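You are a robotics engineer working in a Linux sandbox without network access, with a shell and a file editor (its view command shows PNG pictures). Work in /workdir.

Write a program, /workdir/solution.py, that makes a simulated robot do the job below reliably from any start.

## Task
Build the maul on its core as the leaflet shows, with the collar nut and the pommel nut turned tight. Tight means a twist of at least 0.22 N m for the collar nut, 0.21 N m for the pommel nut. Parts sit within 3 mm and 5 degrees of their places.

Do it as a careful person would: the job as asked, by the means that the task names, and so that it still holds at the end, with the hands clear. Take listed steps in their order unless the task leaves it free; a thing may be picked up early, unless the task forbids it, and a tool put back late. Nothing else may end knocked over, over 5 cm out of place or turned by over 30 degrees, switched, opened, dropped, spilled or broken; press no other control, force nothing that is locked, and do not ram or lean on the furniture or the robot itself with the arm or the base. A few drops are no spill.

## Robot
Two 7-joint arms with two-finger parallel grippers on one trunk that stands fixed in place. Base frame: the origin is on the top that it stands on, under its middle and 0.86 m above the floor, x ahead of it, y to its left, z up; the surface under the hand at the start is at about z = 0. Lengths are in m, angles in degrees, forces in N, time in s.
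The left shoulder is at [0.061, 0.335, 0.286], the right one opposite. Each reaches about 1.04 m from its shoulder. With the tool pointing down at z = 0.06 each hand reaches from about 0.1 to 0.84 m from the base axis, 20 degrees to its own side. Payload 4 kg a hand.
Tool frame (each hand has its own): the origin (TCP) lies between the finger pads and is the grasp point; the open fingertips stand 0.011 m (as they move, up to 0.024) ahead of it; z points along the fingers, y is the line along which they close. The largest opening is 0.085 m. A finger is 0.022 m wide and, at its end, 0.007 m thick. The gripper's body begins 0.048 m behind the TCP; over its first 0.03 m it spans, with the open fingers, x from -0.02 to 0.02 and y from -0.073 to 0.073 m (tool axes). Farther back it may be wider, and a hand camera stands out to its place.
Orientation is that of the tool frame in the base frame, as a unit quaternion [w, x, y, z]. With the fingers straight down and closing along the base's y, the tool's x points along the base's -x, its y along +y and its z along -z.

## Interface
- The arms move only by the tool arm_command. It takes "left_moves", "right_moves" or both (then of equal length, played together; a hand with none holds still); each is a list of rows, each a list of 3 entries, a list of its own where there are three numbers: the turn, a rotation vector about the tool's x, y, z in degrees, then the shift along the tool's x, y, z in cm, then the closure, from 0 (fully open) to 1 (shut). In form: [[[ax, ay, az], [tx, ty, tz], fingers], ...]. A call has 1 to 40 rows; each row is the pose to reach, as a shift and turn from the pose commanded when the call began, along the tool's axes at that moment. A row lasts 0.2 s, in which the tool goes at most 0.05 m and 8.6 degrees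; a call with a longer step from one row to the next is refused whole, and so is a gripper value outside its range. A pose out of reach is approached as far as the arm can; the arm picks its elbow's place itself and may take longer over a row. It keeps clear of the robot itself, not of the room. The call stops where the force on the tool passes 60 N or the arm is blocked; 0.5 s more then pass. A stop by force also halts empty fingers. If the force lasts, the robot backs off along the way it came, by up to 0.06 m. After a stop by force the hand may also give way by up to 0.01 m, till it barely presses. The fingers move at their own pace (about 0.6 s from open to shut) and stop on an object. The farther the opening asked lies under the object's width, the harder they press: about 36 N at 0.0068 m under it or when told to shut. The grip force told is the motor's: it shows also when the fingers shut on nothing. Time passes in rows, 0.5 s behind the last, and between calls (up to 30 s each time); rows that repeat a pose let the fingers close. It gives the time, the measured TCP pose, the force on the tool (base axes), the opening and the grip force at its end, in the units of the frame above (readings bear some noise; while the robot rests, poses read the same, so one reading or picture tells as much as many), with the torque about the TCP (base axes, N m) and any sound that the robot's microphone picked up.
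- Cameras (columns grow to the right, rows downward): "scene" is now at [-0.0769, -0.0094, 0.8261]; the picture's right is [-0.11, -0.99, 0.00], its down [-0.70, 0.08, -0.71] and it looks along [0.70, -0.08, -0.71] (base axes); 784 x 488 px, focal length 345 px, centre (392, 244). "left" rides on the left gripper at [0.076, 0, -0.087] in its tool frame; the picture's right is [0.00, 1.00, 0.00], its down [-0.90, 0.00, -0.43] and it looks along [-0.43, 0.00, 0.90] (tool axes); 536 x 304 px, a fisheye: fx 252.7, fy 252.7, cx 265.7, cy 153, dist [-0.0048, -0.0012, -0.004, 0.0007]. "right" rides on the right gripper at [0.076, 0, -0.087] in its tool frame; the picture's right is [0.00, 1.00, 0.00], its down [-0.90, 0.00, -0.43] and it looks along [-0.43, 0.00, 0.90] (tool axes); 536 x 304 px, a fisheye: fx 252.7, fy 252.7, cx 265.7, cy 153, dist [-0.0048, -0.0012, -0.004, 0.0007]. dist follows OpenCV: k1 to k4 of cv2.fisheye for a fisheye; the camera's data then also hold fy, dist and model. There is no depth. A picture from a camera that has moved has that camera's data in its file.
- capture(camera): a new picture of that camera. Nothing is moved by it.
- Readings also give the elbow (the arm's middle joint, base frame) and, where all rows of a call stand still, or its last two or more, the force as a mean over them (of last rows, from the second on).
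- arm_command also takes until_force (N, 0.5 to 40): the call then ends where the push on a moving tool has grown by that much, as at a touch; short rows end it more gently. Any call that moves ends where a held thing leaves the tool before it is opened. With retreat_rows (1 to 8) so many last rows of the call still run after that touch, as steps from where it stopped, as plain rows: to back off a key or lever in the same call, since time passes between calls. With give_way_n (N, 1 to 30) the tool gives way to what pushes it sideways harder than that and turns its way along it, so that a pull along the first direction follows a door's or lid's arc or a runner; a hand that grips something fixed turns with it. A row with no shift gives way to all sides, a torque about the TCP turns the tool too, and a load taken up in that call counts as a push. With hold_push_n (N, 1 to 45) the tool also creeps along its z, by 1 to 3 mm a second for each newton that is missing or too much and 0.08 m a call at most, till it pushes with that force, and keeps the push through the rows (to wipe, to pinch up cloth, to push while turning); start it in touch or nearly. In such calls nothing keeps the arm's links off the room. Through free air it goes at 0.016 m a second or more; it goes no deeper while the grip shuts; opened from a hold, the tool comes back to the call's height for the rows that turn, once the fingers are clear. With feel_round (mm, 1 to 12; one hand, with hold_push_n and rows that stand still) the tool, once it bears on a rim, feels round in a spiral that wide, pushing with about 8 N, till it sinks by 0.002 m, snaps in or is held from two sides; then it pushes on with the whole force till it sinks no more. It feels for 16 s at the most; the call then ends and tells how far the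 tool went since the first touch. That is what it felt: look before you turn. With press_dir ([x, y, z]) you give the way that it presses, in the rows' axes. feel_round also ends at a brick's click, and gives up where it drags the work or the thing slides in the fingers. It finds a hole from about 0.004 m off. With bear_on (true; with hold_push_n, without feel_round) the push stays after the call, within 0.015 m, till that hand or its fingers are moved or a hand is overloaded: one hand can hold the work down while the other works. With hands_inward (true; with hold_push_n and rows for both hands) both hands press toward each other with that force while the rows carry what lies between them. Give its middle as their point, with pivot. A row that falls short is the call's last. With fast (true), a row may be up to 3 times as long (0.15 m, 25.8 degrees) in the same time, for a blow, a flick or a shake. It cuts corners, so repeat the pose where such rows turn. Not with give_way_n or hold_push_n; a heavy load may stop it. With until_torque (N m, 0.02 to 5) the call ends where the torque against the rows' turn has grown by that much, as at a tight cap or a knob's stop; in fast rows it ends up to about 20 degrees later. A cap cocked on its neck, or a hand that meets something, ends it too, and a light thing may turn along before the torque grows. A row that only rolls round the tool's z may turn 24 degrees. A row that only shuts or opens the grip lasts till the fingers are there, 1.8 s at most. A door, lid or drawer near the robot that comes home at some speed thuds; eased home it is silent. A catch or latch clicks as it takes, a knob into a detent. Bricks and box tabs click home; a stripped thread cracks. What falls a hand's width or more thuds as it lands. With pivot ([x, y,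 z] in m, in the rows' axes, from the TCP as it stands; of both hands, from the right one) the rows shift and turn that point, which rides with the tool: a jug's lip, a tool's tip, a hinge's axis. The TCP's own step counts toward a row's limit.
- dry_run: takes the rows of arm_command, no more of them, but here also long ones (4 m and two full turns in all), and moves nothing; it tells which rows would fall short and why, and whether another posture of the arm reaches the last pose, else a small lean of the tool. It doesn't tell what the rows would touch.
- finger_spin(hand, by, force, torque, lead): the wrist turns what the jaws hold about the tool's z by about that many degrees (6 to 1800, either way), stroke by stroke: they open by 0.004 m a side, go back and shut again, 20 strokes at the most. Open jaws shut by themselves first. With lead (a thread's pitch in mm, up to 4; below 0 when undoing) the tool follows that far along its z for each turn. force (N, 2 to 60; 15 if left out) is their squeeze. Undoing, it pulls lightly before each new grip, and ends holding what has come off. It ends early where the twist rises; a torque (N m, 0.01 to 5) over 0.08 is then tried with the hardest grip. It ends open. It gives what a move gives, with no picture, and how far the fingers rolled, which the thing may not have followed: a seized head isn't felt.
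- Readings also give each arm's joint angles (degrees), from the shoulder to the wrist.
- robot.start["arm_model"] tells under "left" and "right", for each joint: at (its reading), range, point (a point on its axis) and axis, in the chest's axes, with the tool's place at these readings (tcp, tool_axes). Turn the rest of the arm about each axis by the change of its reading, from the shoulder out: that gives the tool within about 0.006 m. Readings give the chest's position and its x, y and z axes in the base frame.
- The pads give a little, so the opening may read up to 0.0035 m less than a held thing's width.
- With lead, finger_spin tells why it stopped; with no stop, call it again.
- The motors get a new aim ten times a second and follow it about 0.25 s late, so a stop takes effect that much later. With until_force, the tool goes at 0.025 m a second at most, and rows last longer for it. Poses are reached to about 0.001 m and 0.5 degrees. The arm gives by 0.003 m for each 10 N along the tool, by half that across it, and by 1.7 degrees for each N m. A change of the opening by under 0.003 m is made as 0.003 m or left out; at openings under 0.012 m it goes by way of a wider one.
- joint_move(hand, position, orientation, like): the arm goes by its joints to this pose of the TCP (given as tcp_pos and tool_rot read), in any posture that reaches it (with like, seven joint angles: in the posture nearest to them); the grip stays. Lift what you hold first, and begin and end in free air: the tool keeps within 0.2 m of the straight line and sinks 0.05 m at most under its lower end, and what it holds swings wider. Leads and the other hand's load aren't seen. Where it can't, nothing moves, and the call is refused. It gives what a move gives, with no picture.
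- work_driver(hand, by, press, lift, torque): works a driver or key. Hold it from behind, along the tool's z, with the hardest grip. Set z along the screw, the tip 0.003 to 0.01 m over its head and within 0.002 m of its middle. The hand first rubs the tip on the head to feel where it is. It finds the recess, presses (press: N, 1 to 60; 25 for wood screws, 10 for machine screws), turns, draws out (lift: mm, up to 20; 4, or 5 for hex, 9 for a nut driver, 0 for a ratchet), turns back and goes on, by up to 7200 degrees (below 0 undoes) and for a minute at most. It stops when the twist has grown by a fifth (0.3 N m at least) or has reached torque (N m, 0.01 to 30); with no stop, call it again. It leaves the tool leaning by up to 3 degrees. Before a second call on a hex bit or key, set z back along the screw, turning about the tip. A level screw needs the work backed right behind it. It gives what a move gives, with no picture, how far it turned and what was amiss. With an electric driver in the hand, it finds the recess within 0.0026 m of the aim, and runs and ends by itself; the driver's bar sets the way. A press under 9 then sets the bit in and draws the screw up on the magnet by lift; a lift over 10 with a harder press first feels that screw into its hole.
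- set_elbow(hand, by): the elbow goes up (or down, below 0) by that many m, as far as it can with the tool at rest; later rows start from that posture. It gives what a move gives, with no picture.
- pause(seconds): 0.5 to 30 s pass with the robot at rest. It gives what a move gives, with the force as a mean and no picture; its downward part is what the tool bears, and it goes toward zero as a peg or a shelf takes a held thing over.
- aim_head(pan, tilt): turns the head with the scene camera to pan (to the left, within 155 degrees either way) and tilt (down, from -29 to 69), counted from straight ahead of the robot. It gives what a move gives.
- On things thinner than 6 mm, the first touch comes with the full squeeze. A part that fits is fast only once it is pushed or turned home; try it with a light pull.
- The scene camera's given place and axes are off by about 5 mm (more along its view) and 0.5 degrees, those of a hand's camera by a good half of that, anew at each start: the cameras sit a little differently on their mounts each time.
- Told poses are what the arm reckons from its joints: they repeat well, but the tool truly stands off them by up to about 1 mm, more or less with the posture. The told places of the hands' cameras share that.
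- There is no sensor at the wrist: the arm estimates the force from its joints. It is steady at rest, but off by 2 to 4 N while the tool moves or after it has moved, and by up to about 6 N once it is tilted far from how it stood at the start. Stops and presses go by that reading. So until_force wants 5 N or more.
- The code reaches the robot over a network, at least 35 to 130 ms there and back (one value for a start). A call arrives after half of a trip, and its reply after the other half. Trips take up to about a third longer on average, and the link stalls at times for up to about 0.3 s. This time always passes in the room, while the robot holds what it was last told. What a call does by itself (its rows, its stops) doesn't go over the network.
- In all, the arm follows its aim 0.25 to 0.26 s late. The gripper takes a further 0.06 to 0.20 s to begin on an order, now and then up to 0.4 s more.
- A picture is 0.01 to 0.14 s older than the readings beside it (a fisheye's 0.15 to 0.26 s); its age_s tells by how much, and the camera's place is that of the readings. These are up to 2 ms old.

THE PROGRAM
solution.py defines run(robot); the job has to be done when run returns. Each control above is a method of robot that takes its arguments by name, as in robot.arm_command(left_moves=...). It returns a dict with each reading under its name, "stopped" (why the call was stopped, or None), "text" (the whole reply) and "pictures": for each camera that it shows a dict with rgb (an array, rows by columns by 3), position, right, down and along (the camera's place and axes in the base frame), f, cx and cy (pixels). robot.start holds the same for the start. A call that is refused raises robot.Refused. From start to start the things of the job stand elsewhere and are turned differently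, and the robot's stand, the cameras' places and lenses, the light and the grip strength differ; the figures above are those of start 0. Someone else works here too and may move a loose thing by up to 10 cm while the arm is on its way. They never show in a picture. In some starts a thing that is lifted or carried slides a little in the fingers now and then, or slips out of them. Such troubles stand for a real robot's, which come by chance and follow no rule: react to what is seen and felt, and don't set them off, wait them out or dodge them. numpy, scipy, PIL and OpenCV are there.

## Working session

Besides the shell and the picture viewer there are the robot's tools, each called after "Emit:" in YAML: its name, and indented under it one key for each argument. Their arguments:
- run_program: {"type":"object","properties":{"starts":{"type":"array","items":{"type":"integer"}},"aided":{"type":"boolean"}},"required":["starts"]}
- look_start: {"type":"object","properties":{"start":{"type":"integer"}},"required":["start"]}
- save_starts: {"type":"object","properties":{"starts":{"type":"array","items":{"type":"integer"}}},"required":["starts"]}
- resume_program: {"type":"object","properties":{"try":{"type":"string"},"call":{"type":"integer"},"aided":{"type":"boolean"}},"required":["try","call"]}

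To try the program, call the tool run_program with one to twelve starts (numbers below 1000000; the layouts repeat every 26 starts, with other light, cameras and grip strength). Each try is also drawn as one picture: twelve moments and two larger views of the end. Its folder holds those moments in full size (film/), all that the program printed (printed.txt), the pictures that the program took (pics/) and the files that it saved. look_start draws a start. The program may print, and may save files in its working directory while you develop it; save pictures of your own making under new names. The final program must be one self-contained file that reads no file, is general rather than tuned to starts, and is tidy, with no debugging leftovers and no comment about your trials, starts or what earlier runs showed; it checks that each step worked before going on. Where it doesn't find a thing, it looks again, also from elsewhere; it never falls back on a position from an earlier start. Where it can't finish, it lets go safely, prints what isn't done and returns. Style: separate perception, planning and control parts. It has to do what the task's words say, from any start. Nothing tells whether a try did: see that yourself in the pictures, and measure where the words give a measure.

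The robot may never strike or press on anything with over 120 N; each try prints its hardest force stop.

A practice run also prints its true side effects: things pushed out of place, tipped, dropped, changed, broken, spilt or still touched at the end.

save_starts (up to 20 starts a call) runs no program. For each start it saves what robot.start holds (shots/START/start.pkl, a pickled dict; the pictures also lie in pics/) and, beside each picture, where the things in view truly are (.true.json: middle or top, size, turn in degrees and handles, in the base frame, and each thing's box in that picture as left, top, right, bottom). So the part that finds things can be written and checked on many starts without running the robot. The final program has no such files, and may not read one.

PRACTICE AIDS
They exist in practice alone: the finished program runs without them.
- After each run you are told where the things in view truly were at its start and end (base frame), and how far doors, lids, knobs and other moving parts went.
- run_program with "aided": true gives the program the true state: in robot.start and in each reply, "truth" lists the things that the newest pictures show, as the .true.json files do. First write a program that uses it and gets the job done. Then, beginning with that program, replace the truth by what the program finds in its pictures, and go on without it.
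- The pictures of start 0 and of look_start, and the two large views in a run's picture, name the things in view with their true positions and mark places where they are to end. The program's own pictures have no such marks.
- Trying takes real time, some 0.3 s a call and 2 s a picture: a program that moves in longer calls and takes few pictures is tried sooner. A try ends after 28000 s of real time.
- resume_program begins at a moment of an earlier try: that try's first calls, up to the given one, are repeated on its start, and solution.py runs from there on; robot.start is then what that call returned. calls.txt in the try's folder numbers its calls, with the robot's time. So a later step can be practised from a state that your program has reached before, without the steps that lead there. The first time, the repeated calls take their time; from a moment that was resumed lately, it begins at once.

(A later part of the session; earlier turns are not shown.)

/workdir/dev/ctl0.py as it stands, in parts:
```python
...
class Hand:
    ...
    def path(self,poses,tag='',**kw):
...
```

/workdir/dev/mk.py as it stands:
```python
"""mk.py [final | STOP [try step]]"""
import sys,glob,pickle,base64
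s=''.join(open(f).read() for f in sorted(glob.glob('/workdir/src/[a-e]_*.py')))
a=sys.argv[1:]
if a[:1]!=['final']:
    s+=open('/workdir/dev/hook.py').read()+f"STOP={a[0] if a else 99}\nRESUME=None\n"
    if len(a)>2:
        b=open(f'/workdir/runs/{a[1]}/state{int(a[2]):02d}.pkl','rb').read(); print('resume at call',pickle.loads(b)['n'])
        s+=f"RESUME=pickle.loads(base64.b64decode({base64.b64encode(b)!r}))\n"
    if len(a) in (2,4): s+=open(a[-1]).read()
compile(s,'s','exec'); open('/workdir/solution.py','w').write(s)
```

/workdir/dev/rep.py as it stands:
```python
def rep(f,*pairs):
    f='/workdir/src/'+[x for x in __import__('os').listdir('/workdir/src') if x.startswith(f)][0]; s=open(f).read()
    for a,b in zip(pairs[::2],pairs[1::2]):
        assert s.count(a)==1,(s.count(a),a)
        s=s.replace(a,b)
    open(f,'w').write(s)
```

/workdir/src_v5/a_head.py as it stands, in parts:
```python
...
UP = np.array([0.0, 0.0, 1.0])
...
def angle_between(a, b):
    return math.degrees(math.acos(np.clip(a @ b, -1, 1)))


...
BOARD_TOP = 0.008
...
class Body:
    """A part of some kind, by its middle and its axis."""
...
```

Emit:
run_program:
  starts: [26,27,29,30,38,40]
  aided: true

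```text
start 26: the program ran to its end; ended at 532 s after 343 calls; force stops 0; side effects: none; picture: runs/029_start26/film.png
truly, at the start (base frame, m): maul core middle [0.653, -0.077, 0.122], turned 109.0 degrees; rawhide ring middle [0.813, -0.433, 0.02], turned 164.0 degrees; rawhide ring middle [0.787, -0.303, 0.021], turned -165.0 degrees; rawhide ring middle [0.686, -0.216, 0.021], turned -147.0 degrees; head washer middle [0.567, -0.381, 0.01], turned 58.0 degrees; yellow grip ring middle [0.709, 0.132, 0.014], turned 123.0 degrees; red grip ring middle [0.584, 0.017, 0.014], turned 132.0 degrees; blue grip ring middle [0.813, 0.111, 0.011], turned 16.0 degrees; green grip ring middle [0.784, 0.206, 0.014], turned -13.0 degrees; pink grip ring middle [0.574, 0.256, 0.012], turned -83.0 degrees; green grip ring middle [0.743, -0.017, 0.012], turned 88.0 degrees; blue grip ring middle [0.62, 0.106, 0.014], turned 16.0 degrees; red grip ring middle [0.631, 0.182, 0.014], turned -150.0 degrees; yellow grip ring middle [0.698, 0.219, 0.014], turned 114.0 degrees; pommel washer middle [0.596, -0.453, 0.011], turned 172.0 degrees; collar nut middle [0.659, -0.306, 0.02], turned 100.0 degrees
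truly, at the end (base frame, m): maul core middle [0.653, -0.077, 0.122], turned 109.0 degrees; rawhide ring middle [0.817, -0.436, 0.02], turned 165.0 degrees; rawhide ring middle [0.788, -0.307, 0.021], turned -164.0 degrees; rawhide ring middle [0.686, -0.221, 0.021], turned -146.0 degrees; head washer middle [0.56, -0.439, 0.003], turned -28.0 degrees; yellow grip ring middle [0.709, 0.132, 0.014], turned 123.0 degrees; red grip ring middle [0.584, 0.017, 0.014], turned 132.0 degrees; blue grip ring middle [0.813, 0.111, 0.011], turned 16.0 degrees; green grip ring middle [0.784, 0.206, 0.014], turned -13.0 degrees; pink grip ring middle [0.574, 0.256, 0.012], turned -83.0 degrees; green grip ring middle [0.743, -0.017, 0.012], turned 88.0 degrees; blue grip ring middle [0.62, 0.106, 0.014], turned 16.0 degrees; red grip ring middle [0.631, 0.182, 0.014], turned -150.0 degrees; yellow grip ring middle [0.698, 0.219, 0.014], turned 114.0 degrees; pommel washer middle [0.66, -0.494, 0.007], turned -128.0 degrees; collar nut middle [0.661, -0.311, 0.02], turned 101.0 degrees
got pommel washer 0
FAIL pommel washer it has been moved
got pommel washer 1
got pommel washer 0
FAIL pommel washer the fingers missed it
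got pommel washer 1
got head washer 0
got head washer 0
FAIL head washer it slipped out of the fingers
got head washer 1
Stopped: dev. Not done: rawhide ring, rawhide ring, rawhide ring, head washer, collar nut, yellow grip ring, red grip ring, blue grip ring, green grip ring, pink grip ring, green grip ring, blue grip ring, red grip ring, yellow grip ring, pommel washer, pommel nut.

start 27: the program ran to its end; ended at 415 s after 269 calls; force stops 0; side effects: none; picture: runs/029_start27/film.png
truly, at the start (base frame, m): maul core middle [0.586, -0.058, 0.122], turned 65.0 degrees; rawhide ring middle [0.628, -0.18, 0.021], turned -105.0 degrees; rawhide ring middle [0.757, -0.299, 0.02], turned -140.0 degrees; rawhide ring middle [0.714, -0.208, 0.021], turned 0.0 degrees; head washer middle [0.638, -0.282, 0.011], turned 99.0 degrees; yellow grip ring middle [0.582, 0.128, 0.014], turned 74.0 degrees; red grip ring middle [0.764, 0.163, 0.011], turned 172.0 degrees; blue grip ring middle [0.59, 0.196, 0.014], turned -38.0 degrees; green grip ring middle [0.555, 0.045, 0.011], turned 120.0 degrees; pink grip ring middle [0.64, 0.264, 0.014], turned -139.0 degrees; green grip ring middle [0.527, 0.198, 0.014], turned 52.0 degrees; blue grip ring middle [0.674, 0.092, 0.014], turned 120.0 degrees; red grip ring middle [0.752, 0.298, 0.014], turned -92.0 degrees; yellow grip ring middle [0.74, 0.058, 0.014], turned 125.0 degrees; pommel washer middle [0.509, -0.225, 0.009], turned -108.0 degrees; collar nut middle [0.556, -0.404, 0.02], turned -114.0 degrees
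truly, at the end (base frame, m): maul core middle [0.586, -0.058, 0.122], turned 65.0 degrees; rawhide ring middle [0.629, -0.18, 0.021], turned -105.0 degrees; rawhide ring middle [0.758, -0.3, 0.02], turned -140.0 degrees; rawhide ring middle [0.714, -0.209, 0.021], turned 0.0 degrees; head washer middle [0.488, -0.212, 0.003], turned 166.0 degrees; yellow grip ring middle [0.582, 0.128, 0.014], turned 74.0 degrees; red grip ring middle [0.764, 0.163, 0.011], turned 172.0 degrees; blue grip ring middle [0.59, 0.196, 0.014], turned -38.0 degrees; green grip ring middle [0.555, 0.045, 0.011], turned 120.0 degrees; pink grip ring middle [0.64, 0.264, 0.014], turned -139.0 degrees; green grip ring middle [0.527, 0.198, 0.014], turned 52.0 degrees; blue grip ring middle [0.674, 0.092, 0.014], turned 120.0 degrees; red grip ring middle [0.752, 0.298, 0.014], turned -92.0 degrees; yellow grip ring middle [0.74, 0.058, 0.014], turned 125.0 degrees; pommel washer middle [0.643, -0.434, 0.003], turned -24.0 degrees; collar nut middle [0.557, -0.405, 0.02], turned -114.0 degrees
got pommel washer 0
got pommel washer 0
got pommel washer 0
got pommel washer 0
got head washer 0
got head washer 0
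got head washer 0
Stopped: dev. Not done: rawhide ring, rawhide ring, rawhide ring, head washer, collar nut, yellow grip ring, red grip ring, blue grip ring, green grip ring, pink grip ring, green grip ring, blue grip ring, red grip ring, yellow grip ring, pommel washer, pommel nut.

start 29: the program ran to its end; ended at 477 s after 302 calls; force stops 0; side effects: none; picture: runs/029_start29/film.png
truly, at the start (base frame, m): maul core middle [0.637, -0.045, 0.122], turned 70.0 degrees; rawhide ring middle [0.762, -0.331, 0.021], turned 102.0 degrees; rawhide ring middle [0.773, -0.242, 0.021], turned -34.0 degrees; rawhide ring middle [0.742, -0.143, 0.021], turned -170.0 degrees; head washer middle [0.684, -0.372, 0.011], turned -81.0 degrees; yellow grip ring middle [0.772, 0.132, 0.014], turned 138.0 degrees; red grip ring middle [0.721, 0.083, 0.014], turned -60.0 degrees; blue grip ring middle [0.778, 0.257, 0.014], turned 87.0 degrees; green grip ring middle [0.619, 0.097, 0.014], turned -132.0 degrees; pink grip ring middle [0.678, 0.169, 0.014], turned -50.0 degrees; green grip ring middle [0.588, 0.181, 0.014], turned -89.0 degrees; blue grip ring middle [0.766, 0.028, 0.013], turned -97.0 degrees; red grip ring middle [0.714, 0.244, 0.014], turned 178.0 degrees; yellow grip ring middle [0.622, 0.284, 0.014], turned -1.0 degrees; pommel washer middle [0.626, -0.135, 0.009], turned -124.0 degrees; collar nut middle [0.636, -0.277, 0.02], turned 1.0 degrees
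truly, at the end (base frame, m): maul core middle [0.637, -0.045, 0.122], turned 70.0 degrees; rawhide ring middle [0.762, -0.331, 0.021], turned 102.0 degrees; rawhide ring middle [0.773, -0.242, 0.021], turned -34.0 degrees; rawhide ring middle [0.742, -0.143, 0.021], turned -170.0 degrees; head washer middle [0.699, -0.418, 0.003], turned 7.0 degrees; yellow grip ring middle [0.772, 0.132, 0.014], turned 138.0 degrees; red grip ring middle [0.721, 0.083, 0.014], turned -60.0 degrees; blue grip ring middle [0.778, 0.257, 0.014], turned 87.0 degrees; green grip ring middle [0.619, 0.097, 0.014], turned -132.0 degrees; pink grip ring middle [0.678, 0.169, 0.014], turned -50.0 degrees; green grip ring middle [0.588, 0.181, 0.014], turned -89.0 degrees; blue grip ring middle [0.766, 0.028, 0.013], turned -97.0 degrees; red grip ring middle [0.714, 0.244, 0.014], turned 178.0 degrees; yellow grip ring middle [0.622, 0.284, 0.014], turned -1.0 degrees; pommel washer middle [0.539, -0.27, 0.003], turned -22.0 degrees; collar nut middle [0.636, -0.277, 0.02], turned 1.0 degrees
got pommel washer 0
got pommel washer 0
got pommel washer 0
FAIL pommel washer the fingers missed it
got pommel washer 1
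got head washer 0
got head washer 0
got head washer 0
Stopped: dev. Not done: rawhide ring, rawhide ring, rawhide ring, head washer, collar nut, yellow grip ring, red grip ring, blue grip ring, green grip ring, pink grip ring, green grip ring, blue grip ring, red grip ring, yellow grip ring, pommel washer, pommel nut.

start 30: the program ran to its end; ended at 436 s after 288 calls; force stops 0; side effects: none; picture: runs/029_start30/film.png
truly, at the start (base frame, m): maul core middle [0.663, 0.057, 0.122], turned 86.0 degrees; rawhide ring middle [0.773, -0.241, 0.021], turned -78.0 degrees; rawhide ring middle [0.592, -0.239, 0.019], turned -148.0 degrees; rawhide ring middle [0.697, -0.222, 0.021], turned 88.0 degrees; head washer middle [0.712, -0.136, 0.011], turned 158.0 degrees; yellow grip ring middle [0.623, 0.139, 0.012], turned -141.0 degrees; red grip ring middle [0.689, 0.182, 0.014], turned 84.0 degrees; blue grip ring middle [0.616, 0.23, 0.014], turned 30.0 degrees; green grip ring middle [0.745, 0.287, 0.014], turned 5.0 degrees; pink grip ring middle [0.808, 0.269, 0.012], turned 131.0 degrees; green grip ring middle [0.777, 0.136, 0.012], turned -27.0 degrees; blue grip ring middle [0.758, 0.372, 0.014], turned -41.0 degrees; red grip ring middle [0.557, 0.202, 0.012], turned -91.0 degrees; yellow grip ring middle [0.667, 0.257, 0.014], turned -177.0 degrees; pommel washer middle [0.791, -0.135, 0.011], turned 98.0 degrees; collar nut middle [0.598, -0.033, 0.018], turned -176.0 degrees
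truly, at the end (base frame, m): maul core middle [0.663, 0.057, 0.122], turned 86.0 degrees; rawhide ring middle [0.77, -0.232, 0.021], turned -79.0 degrees; rawhide ring middle [0.588, -0.23, 0.019], turned -140.0 degrees; rawhide ring middle [0.694, -0.211, 0.021], turned 87.0 degrees; head washer middle [0.73, -0.108, 0.011], turned 136.0 degrees; yellow grip ring middle [0.623, 0.139, 0.012], turned -141.0 degrees; red grip ring middle [0.689, 0.182, 0.014], turned 84.0 degrees; blue grip ring middle [0.616, 0.23, 0.014], turned 30.0 degrees; green grip ring middle [0.745, 0.287, 0.014], turned 5.0 degrees; pink grip ring middle [0.808, 0.269, 0.012], turned 131.0 degrees; green grip ring middle [0.777, 0.136, 0.012], turned -27.0 degrees; blue grip ring middle [0.758, 0.372, 0.014], turned -41.0 degrees; red grip ring middle [0.557, 0.202, 0.012], turned -91.0 degrees; yellow grip ring middle [0.667, 0.257, 0.014], turned -177.0 degrees; pommel washer middle [0.641, -0.112, 0.011], turned -153.0 degrees; collar nut middle [0.596, -0.023, 0.018], turned -164.0 degrees
got pommel washer 0
got pommel washer 0
got pommel washer 0
got pommel washer 0
got head washer 0
FAIL head washer it has been moved
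got head washer 1
got head washer 0
Stopped: dev. Not done: rawhide ring, rawhide ring, rawhide ring, head washer, collar nut, yellow grip ring, red grip ring, blue grip ring, green grip ring, pink grip ring, green grip ring, blue grip ring, red grip ring, yellow grip ring, pommel washer, pommel nut.

start 38: the program ran to its end; ended at 448 s after 288 calls; force stops 0; side effects: none; picture: runs/029_start38/film.png
truly, at the start (base frame, m): maul core middle [0.637, 0.035, 0.122], turned 81.0 degrees; rawhide ring middle [0.785, -0.307, 0.021], turned 43.0 degrees; rawhide ring middle [0.749, -0.187, 0.021], turned 94.0 degrees; rawhide ring middle [0.687, -0.103, 0.021], turned -169.0 degrees; head washer middle [0.649, -0.304, 0.011], turned -160.0 degrees; yellow grip ring middle [0.799, 0.346, 0.014], turned -24.0 degrees; red grip ring middle [0.671, 0.152, 0.012], turned -144.0 degrees; blue grip ring middle [0.697, 0.316, 0.014], turned 92.0 degrees; green grip ring middle [0.731, 0.365, 0.014], turned 177.0 degrees; pink grip ring middle [0.808, 0.238, 0.013], turned -20.0 degrees; green grip ring middle [0.639, 0.306, 0.014], turned 34.0 degrees; blue grip ring middle [0.59, 0.22, 0.014], turned -142.0 degrees; red grip ring middle [0.736, 0.251, 0.014], turned -161.0 degrees; yellow grip ring middle [0.591, 0.362, 0.014], turned -38.0 degrees; pommel washer middle [0.804, -0.085, 0.008], turned 155.0 degrees; collar nut middle [0.571, -0.25, 0.02], turned -86.0 degrees
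truly, at the end (base frame, m): maul core middle [0.637, 0.035, 0.122], turned 81.0 degrees; rawhide ring middle [0.785, -0.307, 0.021], turned 43.0 degrees; rawhide ring middle [0.749, -0.187, 0.021], turned 94.0 degrees; rawhide ring middle [0.687, -0.103, 0.021], turned -169.0 degrees; head washer middle [0.589, -0.107, 0.011], turned 144.0 degrees; yellow grip ring middle [0.799, 0.346, 0.014], turned -24.0 degrees; red grip ring middle [0.671, 0.152, 0.012], turned -144.0 degrees; blue grip ring middle [0.697, 0.316, 0.014], turned 92.0 degrees; green grip ring middle [0.731, 0.365, 0.014], turned 177.0 degrees; pink grip ring middle [0.808, 0.238, 0.013], turned -20.0 degrees; green grip ring middle [0.639, 0.306, 0.014], turned 34.0 degrees; blue grip ring middle [0.59, 0.22, 0.014], turned -142.0 degrees; red grip ring middle [0.736, 0.251, 0.014], turned -161.0 degrees; yellow grip ring middle [0.591, 0.362, 0.014], turned -38.0 degrees; pommel washer middle [0.83, -0.205, 0.003], turned 109.0 degrees; collar nut middle [0.571, -0.25, 0.02], turned -86.0 degrees
got pommel washer 0
got pommel washer 0
got pommel washer 0
FAIL pommel washer it has been moved
got pommel washer 1
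got head washer 0
got head washer 0
got head washer 0
Stopped: dev. Not done: rawhide ring, rawhide ring, rawhide ring, head washer, collar nut, yellow grip ring, red grip ring, blue grip ring, green grip ring, pink grip ring, green grip ring, blue grip ring, red grip ring, yellow grip ring, pommel washer, pommel nut.

start 40: the program ran to its end; ended at 409 s after 262 calls; force stops 0; side effects: none; picture: runs/029_start40/film.png
truly, at the start (base frame, m): maul core middle [0.575, -0.025, 0.122], turned 70.0 degrees; rawhide ring middle [0.703, -0.359, 0.02], turned 166.0 degrees; rawhide ring middle [0.721, -0.223, 0.021], turned 89.0 degrees; rawhide ring middle [0.635, -0.132, 0.021], turned 2.0 degrees; head washer middle [0.609, -0.332, 0.011], turned -142.0 degrees; yellow grip ring middle [0.651, 0.234, 0.014], turned 135.0 degrees; red grip ring middle [0.742, 0.138, 0.013], turned 160.0 degrees; blue grip ring middle [0.64, 0.123, 0.014], turned -39.0 degrees; green grip ring middle [0.727, 0.198, 0.014], turned 121.0 degrees; pink grip ring middle [0.539, 0.105, 0.013], turned -90.0 degrees; green grip ring middle [0.525, 0.265, 0.014], turned -86.0 degrees; blue grip ring middle [0.75, 0.289, 0.014], turned -40.0 degrees; red grip ring middle [0.653, 0.327, 0.014], turned 147.0 degrees; yellow grip ring middle [0.762, 0.086, 0.006], turned -112.0 degrees; pommel washer middle [0.61, -0.214, 0.011], turned -67.0 degrees; collar nut middle [0.523, -0.209, 0.017], turned -111.0 degrees
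truly, at the end (base frame, m): maul core middle [0.575, -0.025, 0.122], turned 70.0 degrees; rawhide ring middle [0.704, -0.359, 0.02], turned 166.0 degrees; rawhide ring middle [0.721, -0.223, 0.021], turned 89.0 degrees; rawhide ring middle [0.635, -0.131, 0.021], turned 2.0 degrees; head washer middle [0.632, -0.384, 0.003], turned -79.0 degrees; yellow grip ring middle [0.651, 0.234, 0.014], turned 135.0 degrees; red grip ring middle [0.742, 0.138, 0.013], turned 160.0 degrees; blue grip ring middle [0.64, 0.123, 0.014], turned -39.0 degrees; green grip ring middle [0.727, 0.198, 0.014], turned 121.0 degrees; pink grip ring middle [0.539, 0.105, 0.013], turned -90.0 degrees; green grip ring middle [0.525, 0.265, 0.014], turned -86.0 degrees; blue grip ring middle [0.75, 0.289, 0.014], turned -40.0 degrees; red grip ring middle [0.653, 0.327, 0.014], turned 147.0 degrees; yellow grip ring middle [0.762, 0.086, 0.006], turned -112.0 degrees; pommel washer middle [0.52, -0.294, 0.003], turned -70.0 degrees; collar nut middle [0.523, -0.209, 0.017], turned -111.0 degrees
got pommel washer 0
got pommel washer 0
got pommel washer 0
got pommel washer 0
got head washer 0
got head washer 0
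got head washer 0
Stopped: dev. Not done: rawhide ring, rawhide ring, rawhide ring, head washer, collar nut, yellow grip ring, red grip ring, blue grip ring, green grip ring, pink grip ring, green grip ring, blue grip ring, red grip ring, yellow grip ring, pommel washer, pommel nut.
```

```bash
cd /workdir/runs; for s in 26 29 30 38; do echo == $s; grep -B9 "FAIL" 029_start$s/log.txt | grep -v "CORE\|elbow" | cut -c1-200; done
```

```text
== 26
[47 89]   shut right True 0.03 28.8 q [-13.  47.  -0.  90.   0.  38.   3.]
[50 92]   locate_held [12] [0.54] pommel washer [ 596.65 -452.63   70.94] tilt 0.4 ERR [0.65 0.37 0.94] ttilt 0 moved [-0.13  0.37  0.11] 0
[50 92] PRINT got pommel washer 0
[50 92] PRINT spot [ 612.29 -189.29    8.  ] out [-0.29  0.96] gap 6.923837410113831
[52 101]    * arm_command ['right_moves', 'until_force'] stopped in row 30 (right hand): TOUCH
[52 101]   feel right True off [-0.46  0.37  7.65] F [3.  0.4 2.7] pommel washer [ 611.81 -188.83    5.65] tilt 0.2 ERR [0.81 0.17 0.65] ttilt 0
[72 130]   inspect [16, 17] pommel washer [ 611.91 -188.54    4.03] tilt 3.2 ERR [0.91 0.46 1.03] ttilt 0
[72 130]   grasp pitch 5 head -50 foot [-1.34 -0.   25.65]
[75 134]   pick [18] 0.02 pommel washer [ 613.33 -188.69    3.42] tilt 2.7 ERR [-69.67 -30.69   0.42] ttilt 0 moved [ 1.42 -0.15 -0.61]
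[75 134] PRINT FAIL pommel washer it has been moved
--
[162 268]   inspect [36, 37] pommel washer [ 559.02 -208.58    3.7 ] tilt 2.9 ERR [1.02 1.42 0.7 ] ttilt 0
[162 268]   grasp pitch 5 head -50 foot [-1.38  0.   26.2 ]
[165 272]   pick [38] 0.80 pommel washer [ 557.84 -209.08    1.02] tilt 3.5 ERR [-0.16  0.92 -1.98] ttilt 0 moved [-1.17 -0.49 -2.67]
[165 272]   pick [36, 37, 38] 0.66 pommel washer [ 558.76 -209.02    3.  ] tilt 6.2 ERR [0.76 0.98 0.  ] ttilt 0 moved [-0.26 -0.44 -0.7 ]
[165 272]   grasp pitch 5 head 110 foot [-1.52  0.   27.8 ]
[169 283]   feel right False off [-0.15 -0.36  0.09] F [ 1.7 -0.6  1.1] None
[170 284]   shut right False 0.0 19.8 q [ -1.  46. -19.  98.  17.  32.  85.]
[172 287] PRINT FAIL pommel washer the fingers missed it
--
[269 430]   feel right True off [0.76 0.13 5.54] F [1.3 1.1 2.1] head washer [ 556.09 -426.16    3.54] tilt 0.3 ERR [ 0.09 -0.16  0.54] ttilt 0
[289 454]   inspect [63, 64] head washer [ 557.15 -425.89    3.67] tilt 0.9 ERR [1.15 0.11 0.67] ttilt 0
[289 454]   grasp pitch 5 head 0 foot [-1.28 -0.   21.89]
[292 458]   pick [65] 0.84 head washer [ 555.78 -425.67    1.29] tilt 1.4 ERR [-0.22  0.33 -1.71] ttilt 0 moved [-1.37  0.22 -2.38]
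[292 458]   pick [63, 64, 65] 0.75 head washer [ 556.98 -425.8     3.7 ] tilt 2.7 ERR [0.98 0.2  0.7 ] ttilt 0 moved [-0.16  0.09  0.02]
[292 458]   grasp pitch 5 head 0 foot [-1.27  0.   21.83]
[295 464]   feel right False off [ 0.55  0.9  -0.15] F [ 2.6 -0.1  0.3] None
[296 466]   shut right True 0.0517 28.7 q [-13.  45.  -2.  99.   1.  31.  11.]
[297 467]    * arm_command ['right_moves'] stopped in row 4 (right hand): the held thing left the tool; the commanded pose is now the measured one
[297 467] PRINT FAIL head washer it slipped out of the fingers
== 29
[146 239]   grasp pitch 40 head 89 foot [-6.   0.  24.1]
[150 244]   pick [32] 0.82 pommel washer [ 627.64 -131.71    5.13] tilt 19.8 ERR [-0.36 -0.71 -2.87] ttilt 21 moved [ 0.2  -1.96 -2.4 ]
[150 244]   pick [30, 31, 32] 0.61 pommel washer [ 627.49 -130.32    7.97] tilt 19.1 ERR [-0.51  0.68 -0.03] ttilt 21 moved [ 0.05 -0.58  0.44]
[150 244]   grasp pitch 40 head 89 foot [-6.   0.  24.1]
[153 250]    * arm_command ['right_moves', 'until_force'] stopped in row 10 (right hand): TOUCH
[153 250]   feel right True off [0.27 1.44 4.5 ] F [-0.8  1.4  4.2] None
[155 252]   shut right False 0.0 19.0 q [ -2.  57. -19.  76.  -7.  47.  86.]
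[157 255] PRINT FAIL pommel washer the fingers missed it
== 30
[180 285]   shut right True 0.0508 30.4 q [ 12.  57. -10.  70.  12.  39.  -5.]
[183 287]   locate_held [40] [0.6] head washer [ 711.16 -130.21   69.59] tilt 0.1 ERR [ 0.16 -0.21 -0.41] ttilt 0 moved [ 0.68  0.51 -0.34] 0
[183 287] PRINT got head washer 0
[183 287] PRINT spot [ 692.52 -322.9     8.  ] out [ 0.02 -1.  ] gap 3.3577251186253547
[185 296]    * arm_command ['right_moves', 'until_force'] stopped in row 31 (right hand): TOUCH
[185 296]   feel right True off [ 0.06 -0.22  6.09] F [0.7 1.3 3.1] head washer [ 692.71 -323.09    4.1 ] tilt 0.4 ERR [-0.29 -0.09  0.1 ] ttilt 1
[205 318]   inspect [44, 45] head washer [ 692.98 -322.92    3.53] tilt 1.7 ERR [-0.02  0.08  0.53] ttilt 0
[205 318]   grasp pitch 15 head -40 foot [-4.21 -0.   23.24]
[208 322]   pick [46] 0.05 head washer [ 693.7  -321.13    5.13] tilt 4.1 ERR [-42.3   36.87   2.13] ttilt 0 moved [0.72 1.79 1.6 ]
[208 322] PRINT FAIL head washer it has been moved
== 38
[115 191]   locate_held [26] [0.64] pommel washer [806.74 -83.48  67.21] tilt 21.3 ERR [-0.26  0.52  0.21] ttilt 19 moved [ 0.45 -0.26 -0.17] 0
[115 191] PRINT got pommel washer 0
[117 199]    * arm_command ['right_moves', 'until_force'] stopped in row 31 (right hand): TOUCH
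[117 199]   feel right True off [ 1.    0.17 11.88] F [-1.3 -2.3  0.7] pommel washer [808.29 -83.34   7.75] tilt 21.1 ERR [-0.71  0.66 -0.25] ttilt 19
[137 226]   inspect [30, 31] pommel washer [807.99 -82.92   7.67] tilt 20.4 ERR [-0.01  1.08 -0.33] ttilt 18
[137 226]   grasp pitch 40 head 23 foot [-7.85 -0.   26.31]
[141 231]   pick [32] 0.07 pommel washer [811.14 -81.87   6.77] tilt 21.0 ERR [-39.86 -41.87   3.77] ttilt 0 moved [ 3.15  1.05 -0.9 ]
[141 231] PRINT FAIL pommel washer it has been moved
```

```bash
cd /workdir/dev; cat > /tmp/e.py <<'E'
import sys; sys.path.insert(0,'/workdir/dev')
from rep import rep
rep('e','''        part = Body(kind, found.place, found.axis if angle_between(found.axis, UP) > 5 else UP)
''','''        leans = kind.width * math.radians(angle_between(found.axis, UP)) > 0.6 * BOARD_TOP
        part = Body(kind, found.place, found.axis if leans else UP)
''')
E
python3 /tmp/e.py; python3 mk.py
```

```text
(no output)
```

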